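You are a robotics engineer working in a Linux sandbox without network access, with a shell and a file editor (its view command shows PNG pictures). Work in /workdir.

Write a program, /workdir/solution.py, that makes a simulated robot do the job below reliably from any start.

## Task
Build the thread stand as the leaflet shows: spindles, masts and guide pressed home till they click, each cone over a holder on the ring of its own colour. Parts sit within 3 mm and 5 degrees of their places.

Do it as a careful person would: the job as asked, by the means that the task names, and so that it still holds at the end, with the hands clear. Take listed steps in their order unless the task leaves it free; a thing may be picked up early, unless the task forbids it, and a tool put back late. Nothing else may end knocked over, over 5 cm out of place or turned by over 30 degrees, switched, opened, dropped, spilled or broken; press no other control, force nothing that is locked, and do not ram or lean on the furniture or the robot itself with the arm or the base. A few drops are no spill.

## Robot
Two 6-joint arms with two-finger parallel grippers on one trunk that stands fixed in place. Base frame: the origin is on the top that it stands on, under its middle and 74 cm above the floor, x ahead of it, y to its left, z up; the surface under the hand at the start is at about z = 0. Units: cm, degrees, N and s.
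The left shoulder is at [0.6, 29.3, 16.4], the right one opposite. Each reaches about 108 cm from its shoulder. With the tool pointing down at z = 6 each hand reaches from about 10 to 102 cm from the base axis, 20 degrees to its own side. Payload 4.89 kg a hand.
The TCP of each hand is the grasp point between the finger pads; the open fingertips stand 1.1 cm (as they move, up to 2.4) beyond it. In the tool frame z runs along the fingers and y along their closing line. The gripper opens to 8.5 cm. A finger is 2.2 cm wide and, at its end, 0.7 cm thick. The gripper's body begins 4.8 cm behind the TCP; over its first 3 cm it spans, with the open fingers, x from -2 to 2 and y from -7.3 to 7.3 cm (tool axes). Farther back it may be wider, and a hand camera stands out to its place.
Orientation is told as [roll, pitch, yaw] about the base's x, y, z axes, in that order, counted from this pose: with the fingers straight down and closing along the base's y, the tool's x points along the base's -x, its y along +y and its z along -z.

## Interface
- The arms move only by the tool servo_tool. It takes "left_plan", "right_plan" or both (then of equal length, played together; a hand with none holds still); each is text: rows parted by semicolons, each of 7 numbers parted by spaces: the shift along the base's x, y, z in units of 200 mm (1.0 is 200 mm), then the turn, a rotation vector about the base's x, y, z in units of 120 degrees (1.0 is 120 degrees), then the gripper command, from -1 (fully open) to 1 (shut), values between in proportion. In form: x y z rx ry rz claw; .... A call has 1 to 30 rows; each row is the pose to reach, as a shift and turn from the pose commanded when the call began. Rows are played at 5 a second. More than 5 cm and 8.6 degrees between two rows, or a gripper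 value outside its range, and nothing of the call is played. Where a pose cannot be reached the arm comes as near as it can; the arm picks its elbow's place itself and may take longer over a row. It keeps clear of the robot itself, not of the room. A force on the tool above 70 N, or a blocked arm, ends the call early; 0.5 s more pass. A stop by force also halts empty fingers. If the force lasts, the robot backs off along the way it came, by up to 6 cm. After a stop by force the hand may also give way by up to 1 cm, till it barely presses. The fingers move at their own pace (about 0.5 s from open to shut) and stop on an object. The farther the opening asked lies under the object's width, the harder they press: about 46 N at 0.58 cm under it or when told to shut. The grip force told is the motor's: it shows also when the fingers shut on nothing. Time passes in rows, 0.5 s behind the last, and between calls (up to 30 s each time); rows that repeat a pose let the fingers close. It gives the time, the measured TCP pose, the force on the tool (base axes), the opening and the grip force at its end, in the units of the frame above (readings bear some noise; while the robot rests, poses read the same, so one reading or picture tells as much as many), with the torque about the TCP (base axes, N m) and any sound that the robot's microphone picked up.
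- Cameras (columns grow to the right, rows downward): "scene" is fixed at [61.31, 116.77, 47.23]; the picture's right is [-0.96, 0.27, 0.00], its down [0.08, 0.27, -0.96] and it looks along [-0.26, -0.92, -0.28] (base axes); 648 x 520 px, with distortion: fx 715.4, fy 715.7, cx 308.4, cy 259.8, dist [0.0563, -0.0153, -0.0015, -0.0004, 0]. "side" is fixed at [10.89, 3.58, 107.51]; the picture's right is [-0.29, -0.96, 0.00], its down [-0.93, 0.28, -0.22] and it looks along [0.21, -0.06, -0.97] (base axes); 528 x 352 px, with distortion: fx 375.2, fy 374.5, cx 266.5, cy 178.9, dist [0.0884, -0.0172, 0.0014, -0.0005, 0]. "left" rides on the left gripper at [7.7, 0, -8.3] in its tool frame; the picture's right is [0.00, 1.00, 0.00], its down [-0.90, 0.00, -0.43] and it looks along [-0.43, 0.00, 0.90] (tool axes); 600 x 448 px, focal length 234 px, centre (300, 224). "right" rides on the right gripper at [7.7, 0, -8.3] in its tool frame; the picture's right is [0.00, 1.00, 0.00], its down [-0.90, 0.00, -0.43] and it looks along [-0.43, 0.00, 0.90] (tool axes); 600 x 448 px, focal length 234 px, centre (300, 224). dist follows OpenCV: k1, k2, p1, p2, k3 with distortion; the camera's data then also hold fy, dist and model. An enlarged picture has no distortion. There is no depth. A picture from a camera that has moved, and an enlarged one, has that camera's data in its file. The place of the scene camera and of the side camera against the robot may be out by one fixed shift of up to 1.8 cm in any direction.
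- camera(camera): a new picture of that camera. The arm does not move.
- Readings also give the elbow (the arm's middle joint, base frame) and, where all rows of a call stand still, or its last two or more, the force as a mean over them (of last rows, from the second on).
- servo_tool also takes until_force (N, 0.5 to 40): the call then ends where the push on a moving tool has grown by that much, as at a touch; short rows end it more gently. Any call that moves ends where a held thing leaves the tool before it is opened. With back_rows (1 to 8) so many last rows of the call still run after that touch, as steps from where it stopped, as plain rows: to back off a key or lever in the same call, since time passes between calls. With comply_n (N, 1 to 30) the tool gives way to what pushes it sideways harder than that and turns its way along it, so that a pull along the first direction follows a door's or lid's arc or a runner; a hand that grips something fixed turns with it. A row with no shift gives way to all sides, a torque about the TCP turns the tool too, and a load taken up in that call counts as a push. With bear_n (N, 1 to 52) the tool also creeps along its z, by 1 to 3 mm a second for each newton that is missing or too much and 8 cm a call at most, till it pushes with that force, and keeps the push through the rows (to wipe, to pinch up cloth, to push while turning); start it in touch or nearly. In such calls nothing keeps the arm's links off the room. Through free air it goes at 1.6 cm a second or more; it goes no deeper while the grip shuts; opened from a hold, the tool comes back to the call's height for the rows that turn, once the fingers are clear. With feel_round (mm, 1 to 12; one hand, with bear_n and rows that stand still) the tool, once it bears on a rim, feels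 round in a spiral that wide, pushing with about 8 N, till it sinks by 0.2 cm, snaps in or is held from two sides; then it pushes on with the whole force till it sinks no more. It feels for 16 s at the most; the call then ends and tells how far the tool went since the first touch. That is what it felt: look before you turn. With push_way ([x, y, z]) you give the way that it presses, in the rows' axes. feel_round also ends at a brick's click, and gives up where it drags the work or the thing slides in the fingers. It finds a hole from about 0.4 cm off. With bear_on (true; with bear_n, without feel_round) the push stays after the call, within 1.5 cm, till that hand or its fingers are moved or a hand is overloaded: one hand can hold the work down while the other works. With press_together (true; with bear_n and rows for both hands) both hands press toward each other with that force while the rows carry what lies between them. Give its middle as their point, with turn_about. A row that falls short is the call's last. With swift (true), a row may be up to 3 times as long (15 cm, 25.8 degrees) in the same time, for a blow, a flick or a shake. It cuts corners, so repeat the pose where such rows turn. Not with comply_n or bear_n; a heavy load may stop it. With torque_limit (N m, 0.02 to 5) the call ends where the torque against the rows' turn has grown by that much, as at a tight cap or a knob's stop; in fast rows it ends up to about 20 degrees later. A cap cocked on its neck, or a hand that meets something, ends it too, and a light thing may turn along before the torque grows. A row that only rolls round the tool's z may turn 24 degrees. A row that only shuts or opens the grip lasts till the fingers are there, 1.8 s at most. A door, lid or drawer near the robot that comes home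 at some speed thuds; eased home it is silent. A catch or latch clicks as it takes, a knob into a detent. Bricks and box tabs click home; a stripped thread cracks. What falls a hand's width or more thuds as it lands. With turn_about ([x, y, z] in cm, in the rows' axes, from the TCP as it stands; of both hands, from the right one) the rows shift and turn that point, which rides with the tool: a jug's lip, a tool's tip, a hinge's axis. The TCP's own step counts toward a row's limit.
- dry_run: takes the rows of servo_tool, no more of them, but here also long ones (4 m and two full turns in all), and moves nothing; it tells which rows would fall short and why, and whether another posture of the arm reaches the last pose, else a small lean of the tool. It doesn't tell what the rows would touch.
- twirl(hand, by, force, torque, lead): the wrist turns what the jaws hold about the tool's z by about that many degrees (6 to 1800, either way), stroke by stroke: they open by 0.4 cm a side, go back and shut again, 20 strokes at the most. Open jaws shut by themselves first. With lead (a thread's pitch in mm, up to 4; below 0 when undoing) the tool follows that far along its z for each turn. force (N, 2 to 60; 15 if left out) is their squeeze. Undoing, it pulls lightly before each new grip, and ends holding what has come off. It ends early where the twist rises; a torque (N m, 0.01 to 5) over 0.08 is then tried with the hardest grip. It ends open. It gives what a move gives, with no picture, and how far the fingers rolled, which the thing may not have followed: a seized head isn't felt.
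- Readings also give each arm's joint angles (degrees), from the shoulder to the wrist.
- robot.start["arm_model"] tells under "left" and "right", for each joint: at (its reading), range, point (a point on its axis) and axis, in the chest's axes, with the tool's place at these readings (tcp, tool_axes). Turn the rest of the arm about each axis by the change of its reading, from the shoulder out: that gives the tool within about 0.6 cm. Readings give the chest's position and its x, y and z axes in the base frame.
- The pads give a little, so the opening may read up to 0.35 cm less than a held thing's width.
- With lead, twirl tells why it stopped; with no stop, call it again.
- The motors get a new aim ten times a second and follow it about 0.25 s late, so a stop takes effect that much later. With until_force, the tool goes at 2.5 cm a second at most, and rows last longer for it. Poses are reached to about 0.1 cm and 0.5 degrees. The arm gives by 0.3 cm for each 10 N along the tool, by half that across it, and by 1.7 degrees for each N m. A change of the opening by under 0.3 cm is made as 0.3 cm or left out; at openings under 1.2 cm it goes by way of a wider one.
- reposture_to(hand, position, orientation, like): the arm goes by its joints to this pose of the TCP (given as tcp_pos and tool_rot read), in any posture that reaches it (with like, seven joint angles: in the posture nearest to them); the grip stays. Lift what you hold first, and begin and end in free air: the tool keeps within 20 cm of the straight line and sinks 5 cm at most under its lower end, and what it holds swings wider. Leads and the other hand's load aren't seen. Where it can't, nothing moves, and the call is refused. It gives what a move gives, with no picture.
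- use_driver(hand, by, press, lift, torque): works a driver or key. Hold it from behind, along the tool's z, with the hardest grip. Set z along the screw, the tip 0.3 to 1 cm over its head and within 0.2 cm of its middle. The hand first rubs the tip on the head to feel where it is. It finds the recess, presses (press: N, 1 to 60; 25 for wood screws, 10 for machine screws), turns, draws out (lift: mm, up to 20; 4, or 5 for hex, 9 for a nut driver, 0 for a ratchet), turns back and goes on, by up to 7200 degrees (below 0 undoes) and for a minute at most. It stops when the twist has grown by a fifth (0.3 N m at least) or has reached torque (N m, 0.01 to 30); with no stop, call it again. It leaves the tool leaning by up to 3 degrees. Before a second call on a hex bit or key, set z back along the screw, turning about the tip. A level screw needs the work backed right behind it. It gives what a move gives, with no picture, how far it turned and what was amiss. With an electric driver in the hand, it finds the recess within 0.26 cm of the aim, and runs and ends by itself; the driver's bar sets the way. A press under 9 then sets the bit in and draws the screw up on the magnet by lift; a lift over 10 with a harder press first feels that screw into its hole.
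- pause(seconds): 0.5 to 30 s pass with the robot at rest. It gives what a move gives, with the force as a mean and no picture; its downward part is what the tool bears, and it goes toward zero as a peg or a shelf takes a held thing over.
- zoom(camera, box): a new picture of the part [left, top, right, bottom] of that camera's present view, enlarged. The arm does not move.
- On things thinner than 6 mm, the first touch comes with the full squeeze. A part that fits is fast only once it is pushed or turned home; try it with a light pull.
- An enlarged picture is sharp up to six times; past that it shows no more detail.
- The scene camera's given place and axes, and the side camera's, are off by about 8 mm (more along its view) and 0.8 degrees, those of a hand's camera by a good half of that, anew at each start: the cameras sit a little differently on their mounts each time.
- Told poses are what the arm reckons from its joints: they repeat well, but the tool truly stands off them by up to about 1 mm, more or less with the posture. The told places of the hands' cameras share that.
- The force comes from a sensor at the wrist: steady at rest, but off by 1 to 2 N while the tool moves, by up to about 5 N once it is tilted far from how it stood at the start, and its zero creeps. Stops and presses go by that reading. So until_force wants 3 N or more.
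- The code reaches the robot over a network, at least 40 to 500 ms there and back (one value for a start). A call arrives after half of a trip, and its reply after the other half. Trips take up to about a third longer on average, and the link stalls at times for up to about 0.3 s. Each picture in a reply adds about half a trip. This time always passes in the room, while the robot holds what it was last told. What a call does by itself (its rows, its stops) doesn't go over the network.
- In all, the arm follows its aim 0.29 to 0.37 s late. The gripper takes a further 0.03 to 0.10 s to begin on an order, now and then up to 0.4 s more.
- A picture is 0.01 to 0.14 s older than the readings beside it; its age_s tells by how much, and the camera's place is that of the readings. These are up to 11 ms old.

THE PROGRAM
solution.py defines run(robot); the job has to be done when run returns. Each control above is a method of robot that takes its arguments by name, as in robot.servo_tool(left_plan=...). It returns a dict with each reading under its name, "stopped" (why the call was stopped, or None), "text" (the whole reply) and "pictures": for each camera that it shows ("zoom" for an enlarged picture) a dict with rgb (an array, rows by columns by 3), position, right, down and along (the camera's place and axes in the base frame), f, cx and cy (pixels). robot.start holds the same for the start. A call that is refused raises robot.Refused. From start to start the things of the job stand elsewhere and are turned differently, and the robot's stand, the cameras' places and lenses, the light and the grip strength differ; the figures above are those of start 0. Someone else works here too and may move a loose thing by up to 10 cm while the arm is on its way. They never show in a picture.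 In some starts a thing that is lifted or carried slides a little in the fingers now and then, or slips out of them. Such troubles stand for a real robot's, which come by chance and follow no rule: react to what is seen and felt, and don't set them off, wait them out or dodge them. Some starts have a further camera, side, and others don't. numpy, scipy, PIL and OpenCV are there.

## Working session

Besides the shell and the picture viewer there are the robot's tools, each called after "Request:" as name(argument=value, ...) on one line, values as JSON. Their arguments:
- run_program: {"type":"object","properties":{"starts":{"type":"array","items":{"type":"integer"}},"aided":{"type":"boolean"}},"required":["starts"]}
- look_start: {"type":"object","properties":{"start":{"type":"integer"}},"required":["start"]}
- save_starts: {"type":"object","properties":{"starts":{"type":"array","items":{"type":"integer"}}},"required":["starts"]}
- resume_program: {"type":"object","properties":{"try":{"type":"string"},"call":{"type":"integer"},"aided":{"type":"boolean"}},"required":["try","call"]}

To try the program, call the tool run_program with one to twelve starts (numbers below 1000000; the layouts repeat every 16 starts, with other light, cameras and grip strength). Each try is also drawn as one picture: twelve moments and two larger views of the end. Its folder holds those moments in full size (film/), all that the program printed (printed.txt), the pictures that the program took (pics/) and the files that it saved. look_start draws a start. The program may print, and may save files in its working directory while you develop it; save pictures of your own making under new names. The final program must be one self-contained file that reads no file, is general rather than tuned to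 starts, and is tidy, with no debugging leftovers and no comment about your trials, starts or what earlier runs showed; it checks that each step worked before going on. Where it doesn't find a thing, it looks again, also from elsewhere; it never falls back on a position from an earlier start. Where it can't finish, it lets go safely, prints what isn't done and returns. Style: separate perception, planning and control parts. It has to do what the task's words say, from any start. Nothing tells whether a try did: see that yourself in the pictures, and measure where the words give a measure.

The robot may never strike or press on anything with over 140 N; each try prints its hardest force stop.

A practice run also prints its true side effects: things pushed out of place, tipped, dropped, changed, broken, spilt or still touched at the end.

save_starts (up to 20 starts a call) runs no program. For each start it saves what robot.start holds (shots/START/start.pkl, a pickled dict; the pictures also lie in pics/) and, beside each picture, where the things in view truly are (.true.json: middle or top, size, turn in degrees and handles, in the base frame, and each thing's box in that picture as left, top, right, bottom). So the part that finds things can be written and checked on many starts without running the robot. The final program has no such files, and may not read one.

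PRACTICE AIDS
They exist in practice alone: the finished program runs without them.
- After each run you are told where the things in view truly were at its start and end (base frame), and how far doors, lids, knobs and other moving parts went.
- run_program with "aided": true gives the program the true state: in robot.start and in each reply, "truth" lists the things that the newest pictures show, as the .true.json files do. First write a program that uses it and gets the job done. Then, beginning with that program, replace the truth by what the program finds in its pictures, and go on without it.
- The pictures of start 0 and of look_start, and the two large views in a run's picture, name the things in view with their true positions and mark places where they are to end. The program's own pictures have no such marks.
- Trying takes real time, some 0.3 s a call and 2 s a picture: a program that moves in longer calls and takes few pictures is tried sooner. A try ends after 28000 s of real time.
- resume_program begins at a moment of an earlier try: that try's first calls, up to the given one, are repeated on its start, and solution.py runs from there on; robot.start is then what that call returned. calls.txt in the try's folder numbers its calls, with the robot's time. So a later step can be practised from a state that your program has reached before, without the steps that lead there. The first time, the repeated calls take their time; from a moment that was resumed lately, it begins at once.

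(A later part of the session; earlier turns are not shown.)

Request:
run_program(starts=[110,111,112,113,114,115,116,117,118,119,120,121])

```text
start 110: the program ran to its end; ended at 624 s after 458 calls; force stops 0; side effects: none; picture: runs/019_start110/film.png
truly, at the start (base frame, cm): thread stand base middle [35.5, -2.3, 1.8], turned 13.0 degrees; cone holder middle [14.0, -12.4, 1.8], turned 87.0 degrees; thread cone middle [39.8, 11.8, 5.6], turned 101.0 degrees; cone holder middle [17.6, -25.2, 1.8], turned 177.0 degrees; thread cone middle [46.7, 42.1, 5.9], turned 72.0 degrees; cone holder middle [20.6, -31.6, 2.6], turned 147.0 degrees; thread cone middle [41.8, 32.5, 5.9], turned -13.0 degrees; cone holder middle [16.4, -18.5, 1.8], turned -165.0 degrees; thread cone middle [53.3, 30.2, 5.6], turned -9.0 degrees; spindle middle [34.5, -19.6, 4.9], turned 90.0 degrees; spindle middle [34.5, -26.2, 4.9], turned 90.0 degrees; spindle middle [34.5, -32.8, 4.9], turned 90.0 degrees; spindle middle [34.5, -39.4, 4.9], turned 90.0 degrees; thick mast middle [44.0, -24.0, 7.0], turned -90.0 degrees; thin mast middle [44.0, -35.0, 6.7], turned -90.0 degrees; thread guide middle [28.3, 30.0, 2.4], turned -5.0 degrees
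truly, at the end (base frame, cm): thread stand base middle [35.4, -2.3, 1.8], turned 13.0 degrees; cone holder middle [39.1, 3.5, 4.4], turned 68.0 degrees; thread cone middle [31.9, -8.0, 6.5], turned -147.0 degrees; cone holder middle [31.8, -8.0, 4.4], turned 149.0 degrees; thread cone middle [41.2, -5.8, 6.5], turned 55.0 degrees; cone holder middle [41.3, -5.9, 4.4], turned 81.0 degrees; thread cone middle [39.1, 3.5, 6.5], turned 28.0 degrees; cone holder middle [29.7, 1.3, 4.4], turned 155.0 degrees; thread cone middle [29.7, 1.3, 6.5], turned -15.0 degrees; spindle middle [39.0, 3.5, 5.5], turned 101.0 degrees; spindle middle [29.7, 1.3, 5.5], turned 87.0 degrees; spindle middle [31.8, -8.0, 5.5], turned 108.0 degrees; spindle middle [41.2, -5.9, 5.5], turned 107.0 degrees; thick mast middle [35.4, -2.3, 7.6], turned -77.0 degrees; thin mast middle [35.4, -2.3, 17.3], turned -77.0 degrees; thread guide middle [35.4, -2.3, 23.4], turned 13.0 degrees
cone holder on the red ring: it is no longer where it was seen
The thread stand is built.

start 111: the program ran to its end; ended at 660 s after 450 calls; force stops 0; side effects: none; picture: runs/019_start111/film.png
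truly, at the start (base frame, cm): thread stand base middle [35.5, -14.2, 1.8], turned -179.0 degrees; cone holder middle [26.4, -50.5, 2.6], turned 156.0 degrees; thread cone middle [35.9, 2.9, 5.9], turned 48.0 degrees; cone holder middle [21.8, -43.5, 2.6], turned -180.0 degrees; thread cone middle [33.2, 21.6, 5.9], turned -158.0 degrees; cone holder middle [29.2, -43.9, 2.6], turned 57.0 degrees; thread cone middle [36.4, 33.8, 5.6], turned -171.0 degrees; cone holder middle [8.8, -22.3, 1.8], turned 159.0 degrees; thread cone middle [40.7, 11.6, 5.9], turned 95.0 degrees; spindle middle [34.5, -29.6, 4.9], turned 90.0 degrees; spindle middle [34.5, -36.2, 4.9], turned 90.0 degrees; spindle middle [34.5, -42.8, 4.9], turned 90.0 degrees; spindle middle [34.5, -49.4, 4.9], turned 90.0 degrees; thick mast middle [44.0, -34.0, 7.0], turned -90.0 degrees; thin mast middle [44.0, -45.0, 6.7], turned -90.0 degrees; thread guide middle [14.3, 19.3, 1.6], turned 36.0 degrees
truly, at the end (base frame, cm): thread stand base middle [35.4, -14.3, 1.8], turned -179.0 degrees; cone holder middle [40.2, -9.4, 4.4], turned -142.0 degrees; thread cone middle [40.2, -9.4, 6.5], turned 98.0 degrees; cone holder middle [40.3, -19.0, 4.4], turned 153.0 degrees; thread cone middle [30.5, -9.6, 6.5], turned -159.0 degrees; cone holder middle [30.6, -9.5, 4.4], turned 92.0 degrees; thread cone middle [30.7, -19.1, 6.5], turned 98.0 degrees; cone holder middle [30.7, -19.2, 4.4], turned 63.0 degrees; thread cone middle [40.3, -19.0, 6.5], turned 108.0 degrees; spindle middle [40.2, -9.4, 5.5], turned 90.0 degrees; spindle middle [30.6, -9.5, 5.5], turned 105.0 degrees; spindle middle [30.7, -19.1, 5.5], turned 125.0 degrees; spindle middle [40.3, -19.0, 5.5], turned 136.0 degrees;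 thick mast middle [35.4, -14.3, 7.6], turned -90.0 degrees; thin mast middle [35.4, -14.3, 17.3], turned -89.0 degrees; thread guide middle [35.4, -14.3, 23.4], turned 91.0 degrees
The thread stand is built.

start 112: the program ran to its end; ended at 634 s after 440 calls; force stops 0; side effects: none; picture: runs/019_start112/film.png
truly, at the start (base frame, cm): thread stand base middle [26.5, -4.4, 1.8], turned -23.0 degrees; cone holder middle [8.4, -21.4, 1.8], turned 81.0 degrees; thread cone middle [44.0, -7.2, 5.1], turned 35.0 degrees; cone holder middle [28.7, -33.5, 2.6], turned 144.0 degrees; thread cone middle [38.9, 40.0, 5.6], turned 119.0 degrees; cone holder middle [18.8, -41.6, 2.2], turned 33.0 degrees; thread cone middle [35.7, 21.4, 5.9], turned 169.0 degrees; cone holder middle [27.2, -45.8, 2.6], turned 110.0 degrees; thread cone middle [53.4, 23.3, 5.6], turned -102.0 degrees; spindle middle [34.5, -24.6, 4.9], turned 90.0 degrees; spindle middle [34.5, -31.2, 4.9], turned 90.0 degrees; spindle middle [34.5, -37.8, 4.9], turned 90.0 degrees; spindle middle [34.5, -44.4, 4.9], turned 90.0 degrees; thick mast middle [44.0, -29.0, 7.0], turned -90.0 degrees; thin mast middle [44.0, -40.0, 6.7], turned -90.0 degrees; thread guide middle [8.1, 23.0, 1.6], turned -91.0 degrees
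truly, at the end (base frame, cm): thread stand base middle [26.4, -4.4, 1.8], turned -23.0 degrees; cone holder middle [29.1, -10.7, 4.4], turned 12.0 degrees; thread cone middle [20.1, -6.9, 6.5], turned 11.0 degrees; cone holder middle [23.8, 1.8, 4.4], turned 156.0 degrees; thread cone middle [29.1, -10.7, 6.5], turned 126.0 degrees; cone holder middle [32.7, -1.8, 4.4], turned 65.0 degrees; thread cone middle [32.7, -1.8, 6.5], turned -170.0 degrees; cone holder middle [20.1, -7.0, 4.4], turned 145.0 degrees; thread cone middle [23.8, 1.9, 6.5], turned -127.0 degrees; spindle middle [23.8, 1.9, 5.5], turned 70.0 degrees; spindle middle [20.2, -7.0, 5.5], turned 83.0 degrees; spindle middle [32.7, -1.8, 5.5], turned 111.0 degrees; spindle middle [29.0, -10.7, 5.5], turned 118.0 degrees; thick mast middle [26.4, -4.4, 7.6], turned -111.0 degrees; thin mast middle [26.4, -4.4, 17.3], turned -112.0 degrees; thread guide middle [26.4, -4.4, 23.4], turned -23.0 degrees
The thread stand is built.

start 113: the program ran to its end; ended at 666 s after 453 calls; force stops 0; side effects: none; picture: runs/019_start113/film.png
truly, at the start (base frame, cm): thread stand base middle [27.7, 0.9, 1.8], turned -77.0 degrees; cone holder middle [28.9, -15.5, 2.6], turned -34.0 degrees; thread cone middle [39.9, 17.9, 5.9], turned -37.0 degrees; cone holder middle [26.8, -27.6, 2.6], turned 85.0 degrees; thread cone middle [34.4, 45.3, 5.6], turned -60.0 degrees; cone holder middle [18.6, -31.6, 2.3], turned -109.0 degrees; thread cone middle [38.9, 29.1, 5.9], turned -37.0 degrees; cone holder middle [18.4, -18.1, 2.3], turned -18.0 degrees; thread cone middle [45.6, 40.5, 5.9], turned 91.0 degrees; spindle middle [33.8, -19.3, 4.9], turned 90.0 degrees; spindle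 middle [33.9, -25.9, 4.9], turned 90.0 degrees; spindle middle [33.9, -32.5, 4.9], turned 90.0 degrees; spindle middle [33.9, -39.1, 4.9], turned 90.0 degrees; thick mast middle [43.4, -23.7, 7.0], turned -90.0 degrees; thin mast middle [43.4, -34.7, 6.7], turned -90.0 degrees; thread guide middle [11.4, 26.9, 1.6], turned 28.0 degrees
truly, at the end (base frame, cm): thread stand base middle [27.7, 0.9, 1.8], turned -77.0 degrees; cone holder middle [31.2, 6.6, 4.4], turned -68.0 degrees; thread cone middle [21.9, 4.4, 6.5], turned -23.0 degrees; cone holder middle [21.9, 4.4, 4.4], turned 83.0 degrees; thread cone middle [24.1, -4.9, 6.5], turned -124.0 degrees; cone holder middle [33.5, -2.7, 4.4], turned 86.0 degrees; thread cone middle [33.4, -2.7, 6.5], turned -39.0 degrees; cone holder middle [24.1, -4.9, 4.4], turned -24.0 degrees; thread cone middle [31.2, 6.6, 6.5], turned 92.0 degrees; spindle middle [31.2, 6.6, 5.5], turned 71.0 degrees; spindle middle [21.9, 4.4, 5.5], turned 89.0 degrees; spindle middle [24.1, -4.9, 5.5], turned 107.0 degrees; spindle middle [33.4, -2.7, 5.5], turned 109.0 degrees; thick mast middle [27.7, 0.9, 7.6], turned -77.0 degrees; thin mast middle [27.7, 0.9, 17.3], turned -77.0 degrees; thread guide middle [27.7, 0.9, 23.4], turned -76.0 degrees
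cone on the green ring: it is no longer where it was seen
The thread stand is built.

start 114: the program ran to its end; ended at 823 s after 534 calls; force stops 0; side effects: none; picture: runs/019_start114/film.png
truly, at the start (base frame, cm): thread stand base middle [26.7, -0.4, 1.8], turned 0.0 degrees; cone holder middle [19.6, -13.2, 2.2], turned -127.0 degrees; thread cone middle [45.1, 7.0, 5.1], turned -102.0 degrees; cone holder middle [28.8, -25.6, 2.6], turned -156.0 degrees; thread cone middle [31.7, 41.4, 5.9], turned 71.0 degrees; cone holder middle [23.3, -31.0, 2.6], turned -91.0 degrees; thread cone middle [44.5, 42.6, 5.9], turned 62.0 degrees; cone holder middle [7.1, -16.8, 1.8], turned -33.0 degrees; thread cone middle [53.2, 34.3, 5.7], turned -91.0 degrees; spindle middle [34.5, -19.6, 4.9], turned 90.0 degrees; spindle middle [34.5, -26.2, 4.9], turned 90.0 degrees; spindle middle [34.5, -32.8, 4.9], turned 90.0 degrees; spindle middle [34.5, -39.4, 4.9], turned 90.0 degrees; thick mast middle [44.0, -24.0, 7.0], turned -90.0 degrees; thin mast middle [44.0, -35.0, 6.7], turned -90.0 degrees; thread guide middle [8.3, 24.3, 1.6], turned -170.0 degrees
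truly, at the end (base frame, cm): thread stand base middle [26.7, -0.4, 1.8], turned 0.0 degrees; cone holder middle [31.5, -5.2, 4.4], turned -49.0 degrees; thread cone middle [21.8, -5.2, 6.5], turned -59.0 degrees; cone holder middle [31.4, 4.4, 4.4], turned -173.0 degrees; thread cone middle [31.5, -5.1, 6.5], turned 35.0 degrees; cone holder middle [21.9, -5.3, 4.4], turned -123.0 degrees; thread cone middle [31.4, 4.4, 6.5], turned 48.0 degrees; cone holder middle [21.9, 4.4, 4.4], turned -87.0 degrees; thread cone middle [21.8, 4.4, 6.5], turned -92.0 degrees; spindle middle [31.4, 4.4, 5.5], turned 75.0 degrees; spindle middle [21.8, 4.4, 5.5], turned 90.0 degrees; spindle middle [21.9, -5.2, 5.5], turned 109.0 degrees; spindle middle [31.5, -5.2, 5.5], turned 125.0 degrees; thick mast middle [26.7, -0.4, 7.6], turned -91.0 degrees; thin mast middle [26.7, -0.4, 17.3], turned -90.0 degrees; thread guide middle [26.7, -0.4, 23.4], turned 90.0 degrees
The thread stand is built.

start 115: the program ran to its end; ended at 767 s after 471 calls; force stops 0; side effects: none; picture: runs/019_start115/film.png
truly, at the start (base frame, cm): thread stand base middle [28.4, 4.1, 1.8], turned 142.0 degrees; cone holder middle [23.0, -11.5, 2.6], turned -170.0 degrees; thread cone middle [45.6, 24.8, 5.9], turned -6.0 degrees; cone holder middle [16.7, -19.8, 1.8], turned 168.0 degrees; thread cone middle [34.3, 35.8, 5.9], turned -13.0 degrees; cone holder middle [24.2, -26.3, 2.6], turned -143.0 degrees; thread cone middle [45.1, 48.8, 5.9], turned -109.0 degrees; cone holder middle [18.6, -34.8, 2.2], turned 37.0 degrees; thread cone middle [44.2, 34.9, 5.9], turned 7.0 degrees; spindle middle [34.5, -14.6, 4.9], turned 90.0 degrees; spindle middle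 [34.5, -21.2, 4.9], turned 90.0 degrees; spindle middle [34.5, -27.8, 4.9], turned 90.0 degrees; spindle middle [34.5, -34.4, 4.9], turned 90.0 degrees; thick mast middle [44.0, -19.0, 7.0], turned -90.0 degrees; thin mast middle [44.0, -30.0, 6.7], turned -90.0 degrees; thread guide middle [21.1, 37.8, 2.4], turned 171.0 degrees
truly, at the end (base frame, cm): thread stand base middle [28.4, 4.1, 1.8], turned 142.0 degrees; cone holder middle [27.6, 10.8, 4.4], turned 148.0 degrees; thread cone middle [35.1, 4.8, 6.5], turned -3.0 degrees; cone holder middle [29.2, -2.6, 4.4], turned -158.0 degrees; thread cone middle [27.6, 10.9, 6.5], turned -81.0 degrees; cone holder middle [21.6, 3.3, 4.4], turned -178.0 degrees; thread cone middle [21.6, 3.2, 6.5], turned -113.0 degrees; cone holder middle [35.1, 4.8, 4.4], turned -2.0 degrees; thread cone middle [29.1, -2.6, 6.5], turned -59.0 degrees; spindle middle [35.1, 4.9, 5.5], turned 102.0 degrees; thick mast middle [28.4, 4.1, 7.6], turned -128.0 degrees; thin mast middle [28.4, 4.1, 17.3], turned -128.0 degrees; thread guide middle [28.4, 4.1, 23.4], turned -38.0 degrees; parts board middle [34.2, 34.4, 0.4], turned -86.0 degrees; parts board middle [36.0, -24.5, 1.2], turned -90.0 degrees; fabric bolt middle [65.0, -38.9, 9.0], turned -87.0 degrees
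cone on the blue ring: it has slipped from the fingers
The thread stand is built.

start 116: the program ran to its end; ended at 621 s after 432 calls; force stops 0; side effects: none; picture: runs/019_start116/film.png
truly, at the start (base frame, cm): thread stand base middle [40.6, -1.3, 1.8], turned 5.0 degrees; cone holder middle [7.9, -27.1, 1.8], turned 124.0 degrees; thread cone middle [43.7, 15.0, 5.9], turned 62.0 degrees; cone holder middle [29.6, -32.7, 2.6], turned -164.0 degrees; thread cone middle [39.0, 34.7, 5.9], turned -35.0 degrees; cone holder middle [17.6, -31.3, 1.8], turned -111.0 degrees; thread cone middle [47.7, 40.3, 5.9], turned -101.0 degrees; cone holder middle [20.4, -12.8, 2.2], turned -162.0 degrees; thread cone middle [44.6, 25.9, 5.9], turned -89.0 degrees; spindle middle [34.5, -19.6, 4.9], turned 90.0 degrees; spindle middle [34.5, -26.2, 4.9], turned 90.0 degrees; spindle middle [34.5, -32.8, 4.9], turned 90.0 degrees; spindle middle [34.5, -39.4, 4.9], turned 90.0 degrees; thick mast middle [44.0, -24.0, 7.0], turned -90.0 degrees; thin mast middle [44.0, -35.0, 6.7], turned -90.0 degrees; thread guide middle [11.7, 26.0, 1.6], turned -62.0 degrees
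truly, at the end (base frame, cm): thread stand base middle [40.5, -1.3, 1.8], turned 5.0 degrees; thread cone middle [36.2, -6.5, 6.5], turned 91.0 degrees; cone holder middle [44.9, 3.9, 4.4], turned -154.0 degrees; thread cone middle [45.7, -5.7, 6.5], turned -61.0 degrees; cone holder middle [36.1, -6.5, 4.4], turned -180.0 degrees; thread cone middle [45.0, 3.9, 6.5], turned -105.0 degrees; cone holder middle [35.4, 3.0, 4.4], turned 110.0 degrees; thread cone middle [35.3, 3.1, 6.5], turned -96.0 degrees; spindle middle [44.9, 3.8, 5.5], turned 77.0 degrees; spindle middle [35.4, 3.1, 5.5], turned 97.0 degrees; spindle middle [36.2, -6.5, 5.5], turned 98.0 degrees; spindle middle [45.7, -5.7, 5.5], turned 101.0 degrees; thick mast middle [40.5, -1.3, 7.6], turned -85.0 degrees; thin mast middle [40.5, -1.3, 17.3], turned -86.0 degrees; thread guide middle [40.5, -1.3, 23.4], turned -175.0 degrees; parts board middle [34.8, 29.1, 0.4], turned -93.0 degrees
The thread stand is built.

start 117: the program ran to its end; ended at 713 s after 519 calls; force stops 0; side effects: none; picture: runs/019_start117/film.png
truly, at the start (base frame, cm): thread stand base middle [33.0, 0.8, 1.8], turned -84.0 degrees; cone holder middle [22.4, -12.6, 1.8], turned 165.0 degrees; thread cone middle [47.5, 16.5, 5.9], turned 1.0 degrees; cone holder middle [17.8, -25.4, 1.8], turned -1.0 degrees; thread cone middle [40.7, 33.8, 5.9], turned -59.0 degrees; cone holder middle [23.8, -29.9, 2.6], turned -112.0 degrees; thread cone middle [43.6, 44.6, 5.6], turned -18.0 degrees; cone holder middle [23.0, -40.4, 2.6], turned -152.0 degrees; thread cone middle [46.1, 24.8, 5.9], turned 72.0 degrees; spindle middle [34.5, -19.6, 4.9], turned 90.0 degrees; spindle middle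 [34.5, -26.2, 4.9], turned 90.0 degrees; spindle middle [34.5, -32.8, 4.9], turned 90.0 degrees; spindle middle [34.5, -39.4, 4.9], turned 90.0 degrees; thick mast middle [44.0, -24.0, 7.0], turned -90.0 degrees; thin mast middle [44.0, -35.0, 6.7], turned -90.0 degrees; thread guide middle [23.9, 35.1, 2.4], turned -122.0 degrees
truly, at the end (base frame, cm): thread stand base middle [33.0, 0.8, 1.8], turned -84.0 degrees; cone holder middle [37.3, 6.1, 4.4], turned 137.0 degrees; thread cone middle [27.7, 5.1, 6.5], turned 9.0 degrees; cone holder middle [28.8, -4.4, 4.4], turned -40.0 degrees; thread cone middle [28.7, -4.4, 6.5], turned -160.0 degrees; cone holder middle [27.7, 5.1, 4.4], turned -121.0 degrees; thread cone middle [38.3, -3.5, 6.5], turned -119.0 degrees; cone holder middle [38.2, -3.4, 4.4], turned -115.0 degrees; thread cone middle [37.3, 6.1, 6.5], turned 121.0 degrees; spindle middle [37.2, 6.1, 5.5], turned 82.0 degrees; spindle middle [27.7, 5.1, 5.5], turned 99.0 degrees; spindle middle [28.7, -4.5, 5.5], turned 101.0 degrees; spindle middle [38.3, -3.5, 5.5], turned 100.0 degrees; thick mast middle [33.0, 0.8, 7.6], turned -84.0 degrees; thin mast middle [33.0, 0.8, 17.3], turned -84.0 degrees; thread guide middle [33.0, 0.8, 23.4], turned -84.0 degrees
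cone holder on the blue ring: it has slipped from the fingers
cone on the red ring: it has slipped from the fingers
cone on the yellow ring: it does not go onto its seat
The thread stand is built.

start 118: the program ran to its end; ended at 665 s after 449 calls; force stops 0; side effects: none; picture: runs/019_start118/film.png
truly, at the start (base frame, cm): thread stand base middle [36.8, -0.1, 1.8], turned 36.0 degrees; cone holder middle [22.1, -18.4, 2.6], turned -143.0 degrees; thread cone middle [36.0, 18.5, 5.9], turned 90.0 degrees; cone holder middle [26.8, -29.2, 2.6], turned -125.0 degrees; thread cone middle [41.6, 44.7, 5.7], turned 28.0 degrees; cone holder middle [17.5, -31.7, 2.2], turned -124.0 degrees; thread cone middle [53.2, 35.4, 5.7], turned 53.0 degrees; cone holder middle [20.4, -39.9, 2.6], turned -70.0 degrees; thread cone middle [48.3, 25.1, 5.9], turned 6.0 degrees; spindle middle [34.1, -22.6, 4.9], turned 85.0 degrees; spindle middle [33.5, -29.2, 4.9], turned 85.0 degrees; spindle middle [33.0, -35.7, 4.9], turned 85.0 degrees; spindle middle [32.4, -42.3, 4.9], turned 85.0 degrees; thick mast middle [43.2, -27.8, 7.0], turned -95.0 degrees; thin mast middle [42.2, -38.7, 6.7], turned -95.0 degrees; thread guide middle [19.7, 28.3, 2.2], turned -112.0 degrees
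truly, at the end (base frame, cm): thread stand base middle [36.8, -0.1, 1.8], turned 36.0 degrees; cone holder middle [37.9, 6.6, 4.4], turned -164.0 degrees; thread cone middle [35.7, -6.7, 6.5], turned 143.0 degrees; cone holder middle [30.1, 1.0, 4.4], turned -119.0 degrees; thread cone middle [43.4, -1.2, 6.5], turned -71.0 degrees; cone holder middle [43.5, -1.2, 4.4], turned -161.0 degrees; thread cone middle [37.9, 6.6, 6.5], turned 91.0 degrees; cone holder middle [35.6, -6.7, 4.4], turned 72.0 degrees; thread cone middle [30.1, 1.0, 6.5], turned 0.0 degrees; spindle middle [37.9, 6.6, 5.5], turned 75.0 degrees; spindle middle [30.1, 1.0, 5.5], turned 92.0 degrees; spindle middle [35.7, -6.8, 5.5], turned 93.0 degrees; spindle middle [43.5, -1.2, 5.5], turned 112.0 degrees; thick mast middle [36.8, -0.1, 7.6], turned -54.0 degrees; thin mast middle [36.8, -0.1, 17.3], turned -55.0 degrees; thread guide middle [36.8, -0.1, 23.4], turned -54.0 degrees
The thread stand is built.

start 119: the program ran to its end; ended at 863 s after 542 calls; force stops 0; side effects: none; picture: runs/019_start119/film.png
truly, at the start (base frame, cm): thread stand base middle [25.4, 1.1, 1.8], turned 87.0 degrees; cone holder middle [3.6, -18.6, 1.8], turned -42.0 degrees; thread cone middle [31.5, 19.1, 5.9], turned -92.0 degrees; cone holder middle [25.4, -21.7, 2.6], turned 102.0 degrees; thread cone middle [32.1, 47.6, 5.9], turned -45.0 degrees; cone holder middle [21.4, -31.9, 2.6], turned -76.0 degrees; thread cone middle [42.3, 37.9, 5.9], turned 169.0 degrees; cone holder middle [0.1, -28.0, 1.8], turned -167.0 degrees; thread cone middle [39.5, 28.8, 5.9], turned 90.0 degrees; spindle middle [29.5, -14.6, 4.9], turned 90.0 degrees; spindle middle [29.5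, -21.2, 4.9], turned 90.0 degrees; spindle middle [29.5, -27.8, 4.9], turned 90.0 degrees; spindle middle [29.5, -34.4, 4.9], turned 90.0 degrees; thick mast middle [39.0, -19.0, 7.0], turned -90.0 degrees; thin mast middle [39.0, -30.0, 6.7], turned -90.0 degrees; thread guide middle [18.6, 30.6, 2.4], turned -80.0 degrees
truly, at the end (base frame, cm): thread stand base middle [25.4, 1.1, 1.8], turned 87.0 degrees; cone holder middle [30.0, -4.0, 4.4], turned -104.0 degrees; thread cone middle [30.0, -3.9, 6.5], turned -94.0 degrees; cone holder middle [20.9, 6.2, 4.4], turned 83.0 degrees; thread cone middle [30.3, 5.7, 6.5], turned -81.0 degrees; cone holder middle [20.4, -3.5, 4.4], turned -138.0 degrees; thread cone middle [20.8, 6.1, 6.5], turned 150.0 degrees; thread cone middle [20.4, -3.5, 6.5], turned 105.0 degrees; spindle middle [20.4, -3.5, 5.5], turned 54.0 degrees; spindle middle [20.8, 6.1, 5.5], turned 71.0 degrees; spindle middle [30.0, -3.9, 5.5], turned 88.0 degrees; spindle middle [30.4, 5.7, 5.5], turned 106.0 degrees; thick mast middle [25.4, 1.1, 7.6], turned -92.0 degrees; thin mast middle [25.4, 1.1, 17.3], turned -93.0 degrees; thread guide middle [25.4, 1.1, 23.4], turned -3.0 degrees; parts board middle [31.0, 33.5, 0.4], turned -90.0 degrees
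spindle on the blue ring: it has slipped from the fingers
The thread stand is built.

start 120: the program ran to its end; ended at 594 s after 440 calls; force stops 0; side effects: none; picture: runs/019_start120/film.png
truly, at the start (base frame, cm): thread stand base middle [30.4, -0.6, 1.8], turned -82.0 degrees; cone holder middle [18.6, -41.9, 2.2], turned 41.0 degrees; thread cone middle [46.6, 4.0, 5.1], turned -63.0 degrees; cone holder middle [24.1, -27.7, 2.6], turned -10.0 degrees; thread cone middle [33.4, 17.9, 5.9], turned 81.0 degrees; cone holder middle [17.6, -27.3, 1.8], turned -129.0 degrees; thread cone middle [47.2, 40.0, 5.9], turned -8.0 degrees; cone holder middle [28.3, -37.9, 2.6], turned 110.0 degrees; thread cone middle [38.6, 27.6, 5.9], turned -34.0 degrees; spindle middle [34.5, -19.6, 4.9], turned 90.0 degrees; spindle middle [34.5, -26.2, 4.9], turned 90.0 degrees; spindle middle [34.5, -32.8, 4.9], turned 90.0 degrees; spindle middle [34.5, -39.4, 4.9], turned 90.0 degrees; thick mast middle [44.0, -24.0, 7.0], turned -90.0 degrees; thin mast middle [44.0, -35.0, 6.7], turned -90.0 degrees; thread guide middle [21.9, 33.0, 2.4], turned 36.0 degrees
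truly, at the end (base frame, cm): thread stand base middle [30.4, -0.6, 1.8], turned -82.0 degrees; cone holder middle [35.9, -4.7, 4.4], turned 0.0 degrees; thread cone middle [25.0, 3.4, 6.5], turned -34.0 degrees; cone holder middle [34.5, 4.8, 4.4], turned -4.0 degrees; thread cone middle [26.4, -6.1, 6.5], turned 122.0 degrees; cone holder middle [26.4, -6.1, 4.4], turned 164.0 degrees; thread cone middle [35.9, -4.7, 6.5], turned -31.0 degrees; cone holder middle [25.0, 3.4, 4.4], turned 147.0 degrees; thread cone middle [34.5, 4.8, 6.5], turned -20.0 degrees; spindle middle [34.5, 4.8, 5.5], turned 68.0 degrees; spindle middle [25.0, 3.4, 5.5], turned 96.0 degrees; spindle middle [26.3, -6.1, 5.5], turned 99.0 degrees; spindle middle [35.8, -4.7, 5.5], turned 115.0 degrees; thick mast middle [30.4, -0.6, 7.6], turned -82.0 degrees; thin mast middle [30.4, -0.6, 17.3], turned -82.0 degrees; thread guide middle [30.4, -0.6, 23.4], turned 98.0 degrees
The thread stand is built.

start 121: the program ran to its end; ended at 701 s after 482 calls; force stops 0; side effects: none; picture: runs/019_start121/film.png
truly, at the start (base frame, cm): thread stand base middle [25.8, -1.0, 1.8], turned -172.0 degrees; cone holder middle [20.5, -16.5, 2.6], turned 148.0 degrees; thread cone middle [41.7, 17.8, 5.9], turned 49.0 degrees; cone holder middle [28.5, -30.8, 2.6], turned -132.0 degrees; thread cone middle [45.5, 43.8, 5.9], turned -151.0 degrees; cone holder middle [16.8, -32.3, 1.8], turned 111.0 degrees; thread cone middle [35.0, 43.0, 5.9], turned 75.0 degrees; cone holder middle [28.0, -37.5, 2.6], turned 48.0 degrees; thread cone middle [34.1, 28.6, 5.9], turned 8.0 degrees; spindle middle [34.5, -19.6, 4.9], turned 90.0 degrees; spindle middle [34.5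, -26.2, 4.9], turned 90.0 degrees; spindle middle [34.5, -32.8, 4.9], turned 90.0 degrees; spindle middle [34.5, -39.4, 4.9], turned 90.0 degrees; thick mast middle [44.0, -24.0, 7.0], turned -90.0 degrees; thin mast middle [44.0, -35.0, 6.7], turned -90.0 degrees; thread guide middle [19.6, 33.7, 2.4], turned 58.0 degrees
truly, at the end (base frame, cm): thread stand base middle [25.8, -1.0, 1.8], turned -172.0 degrees; cone holder middle [29.9, 4.5, 4.4], turned 124.0 degrees; thread cone middle [29.8, 4.5, 6.5], turned 88.0 degrees; cone holder middle [20.4, 3.1, 4.4], turned -94.0 degrees; thread cone middle [20.4, 3.1, 6.5], turned 176.0 degrees; cone holder middle [31.3, -5.0, 4.4], turned -153.0 degrees; thread cone middle [21.7, -6.3, 6.5], turned 69.0 degrees; cone holder middle [21.8, -6.4, 4.4], turned 76.0 degrees; thread cone middle [31.2, -5.0, 6.5], turned 7.0 degrees; thick mast middle [25.8, -1.0, 7.6], turned -82.0 degrees; thin mast middle [25.8, -1.0, 17.3], turned -82.0 degrees; thread guide middle [25.8, -1.0, 23.4], turned -82.0 degrees; parts board middle [34.2, 30.5, 0.4], turned -86.0 degrees; parts board middle [36.0, -29.5, 1.2], turned -90.0 degrees; fabric bolt middle [65.0, -43.9, 9.0], turned -87.0 degrees; fabric bolt middle [65.0, -43.1, 5.4], turned -90.0 degrees
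spindle on the red ring: it has slipped from the fingers
The thread stand is built.
```

```bash
cd /workdir/dev && python3 check.py 019 && python3 lint.py; wc -l ../solution.py
```

```text
unused ['_', '__str__', 'run']
[]
2104 ../solution.py
```

View /tmp/check.png

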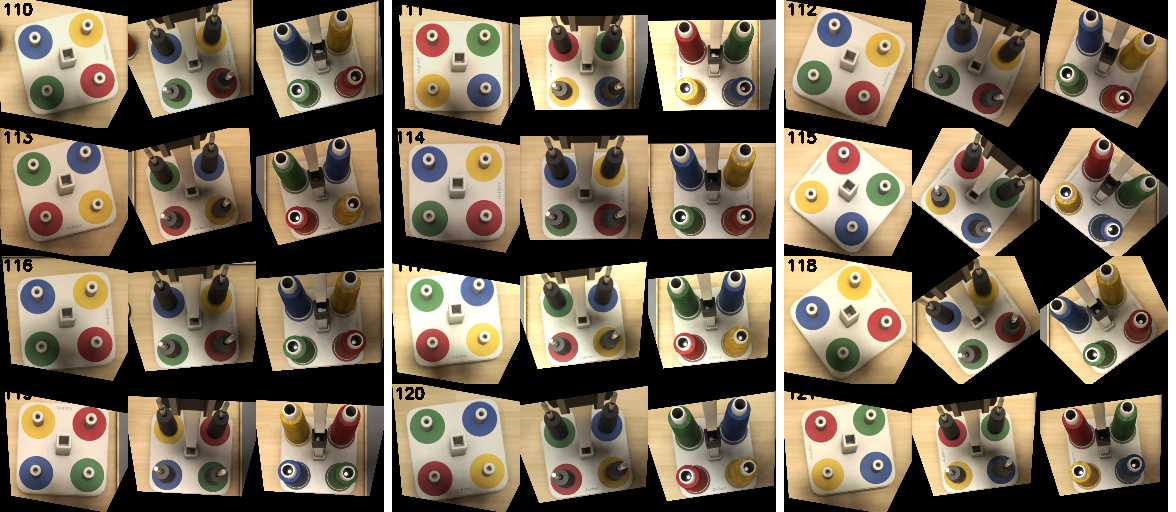

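```bash
cd /workdir && grep -nE "open\(|pickle|imwrite|imread|\.save\(|truth|debug|DEBUG|TODO|trial|start [0-9]+|np\.load|environ" solution.py | head; echo ---; grep -nE "^(import|from) " solution.py; echo ---; ls; ls -d */*019* 2>/dev/null | head -20
```

```text
---
11:from collections import Counter
12:from copy import copy
13:from dataclasses import dataclass, replace
14:from itertools import chain, islice, product, tee
16:import cv2
17:import numpy as np
18:from numpy.linalg import det, inv, norm
19:from scipy.spatial.distance import cdist
20:from scipy.spatial.transform import Rotation
---
dev
pics
runs
shots
solution.py
solution_v7.py
src
src_v1
src_v2
src_v3
src_v4
src_v5
src_v6
src_v7
src_v8
start0
runs/019_start110
runs/019_start111
runs/019_start112
runs/019_start113
runs/019_start114
runs/019_start115
runs/019_start116
runs/019_start117
runs/019_start118
runs/019_start119
runs/019_start120
runs/019_start121
```

```bash
cd /workdir && for f in $(find . -path '*019*' -name printed.txt | sort); do d=$(dirname $f); echo "== $d  clicks: $(grep -ci click $d/calls.txt)  thuds: $(grep -ci thud $d/calls.txt)"; cut -c1-200 $f | tail -8; done
```

```text
== ./runs/019_start110  clicks: 0  thuds: 0
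cone holder on the red ring: it is no longer where it was seen
The thread stand is built.
== ./runs/019_start111  clicks: 0  thuds: 0
The thread stand is built.
== ./runs/019_start112  clicks: 0  thuds: 0
The thread stand is built.
== ./runs/019_start113  clicks: 0  thuds: 0
cone on the green ring: it is no longer where it was seen
The thread stand is built.
== ./runs/019_start114  clicks: 0  thuds: 0
The thread stand is built.
== ./runs/019_start115  clicks: 0  thuds: 0
cone on the blue ring: it has slipped from the fingers
The thread stand is built.
== ./runs/019_start116  clicks: 0  thuds: 0
The thread stand is built.
== ./runs/019_start117  clicks: 0  thuds: 0
cone holder on the blue ring: it has slipped from the fingers
cone on the red ring: it has slipped from the fingers
cone on the yellow ring: it does not go onto its seat
The thread stand is built.
== ./runs/019_start118  clicks: 0  thuds: 0
The thread stand is built.
== ./runs/019_start119  clicks: 0  thuds: 0
spindle on the blue ring: it has slipped from the fingers
The thread stand is built.
== ./runs/019_start120  clicks: 0  thuds: 0
The thread stand is built.
== ./runs/019_start121  clicks: 0  thuds: 0
spindle on the red ring: it has slipped from the fingers
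The thread stand is built.
```

```bash
cd /workdir && head -5 runs/019_start111/calls.txt | cut -c1-200; echo ---; grep -n -i "click" solution.py
```

```text
1 3.4 s servo_tool
2 4.4 s servo_tool
3 8.0 s servo_tool
4 9.1 s servo_tool
5 9.2 s camera
---
342:    clicks: bool = False
376:                mouth=2.6, home=1.4, is_round=True, clicks=True)
396:                mouth=3.6, home=1.4, steady=0, clicks=True)
418:                mouth=13.8, home=11.4, steady=0, clicks=True)
428:                (Grip(1.4, 2.4),), mouth=23.2, home=21.8, steady=75, clicks=True)
1020:                shape.join(seat.kind.shape, make_pose(seat.offset), with_edges=seat.kind.clicks)
1417:    """The robot's controls, its latest readings and whether it has heard a click."""
1422:        self.clicked = False
1430:        self.clicked |= any(word in str(reply.get("heard")) for word in ("snap", "click"))
1910:        self.rig.link.clicked = False
1966:            if height < 0.45 or self.rig.link.clicked:
1980:            if self.rig.link.clicked or not hand.feel_toward(shifted(hand.pose, -(0.5 + force / 25) * UP), force, 0.13):
1991:                if not self.rig.link.clicked:
1999:        if seat.kind.clicks:
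2006:        if not seat.kind.clicks:
2008:        elif not self.rig.link.clicked:
2015:            if kind.clicks:
2016:                sits = self.rig.link.clicked and norm(off) < 1.0
2021:                seat.filled, self.rig.link.clicked = True, False
```

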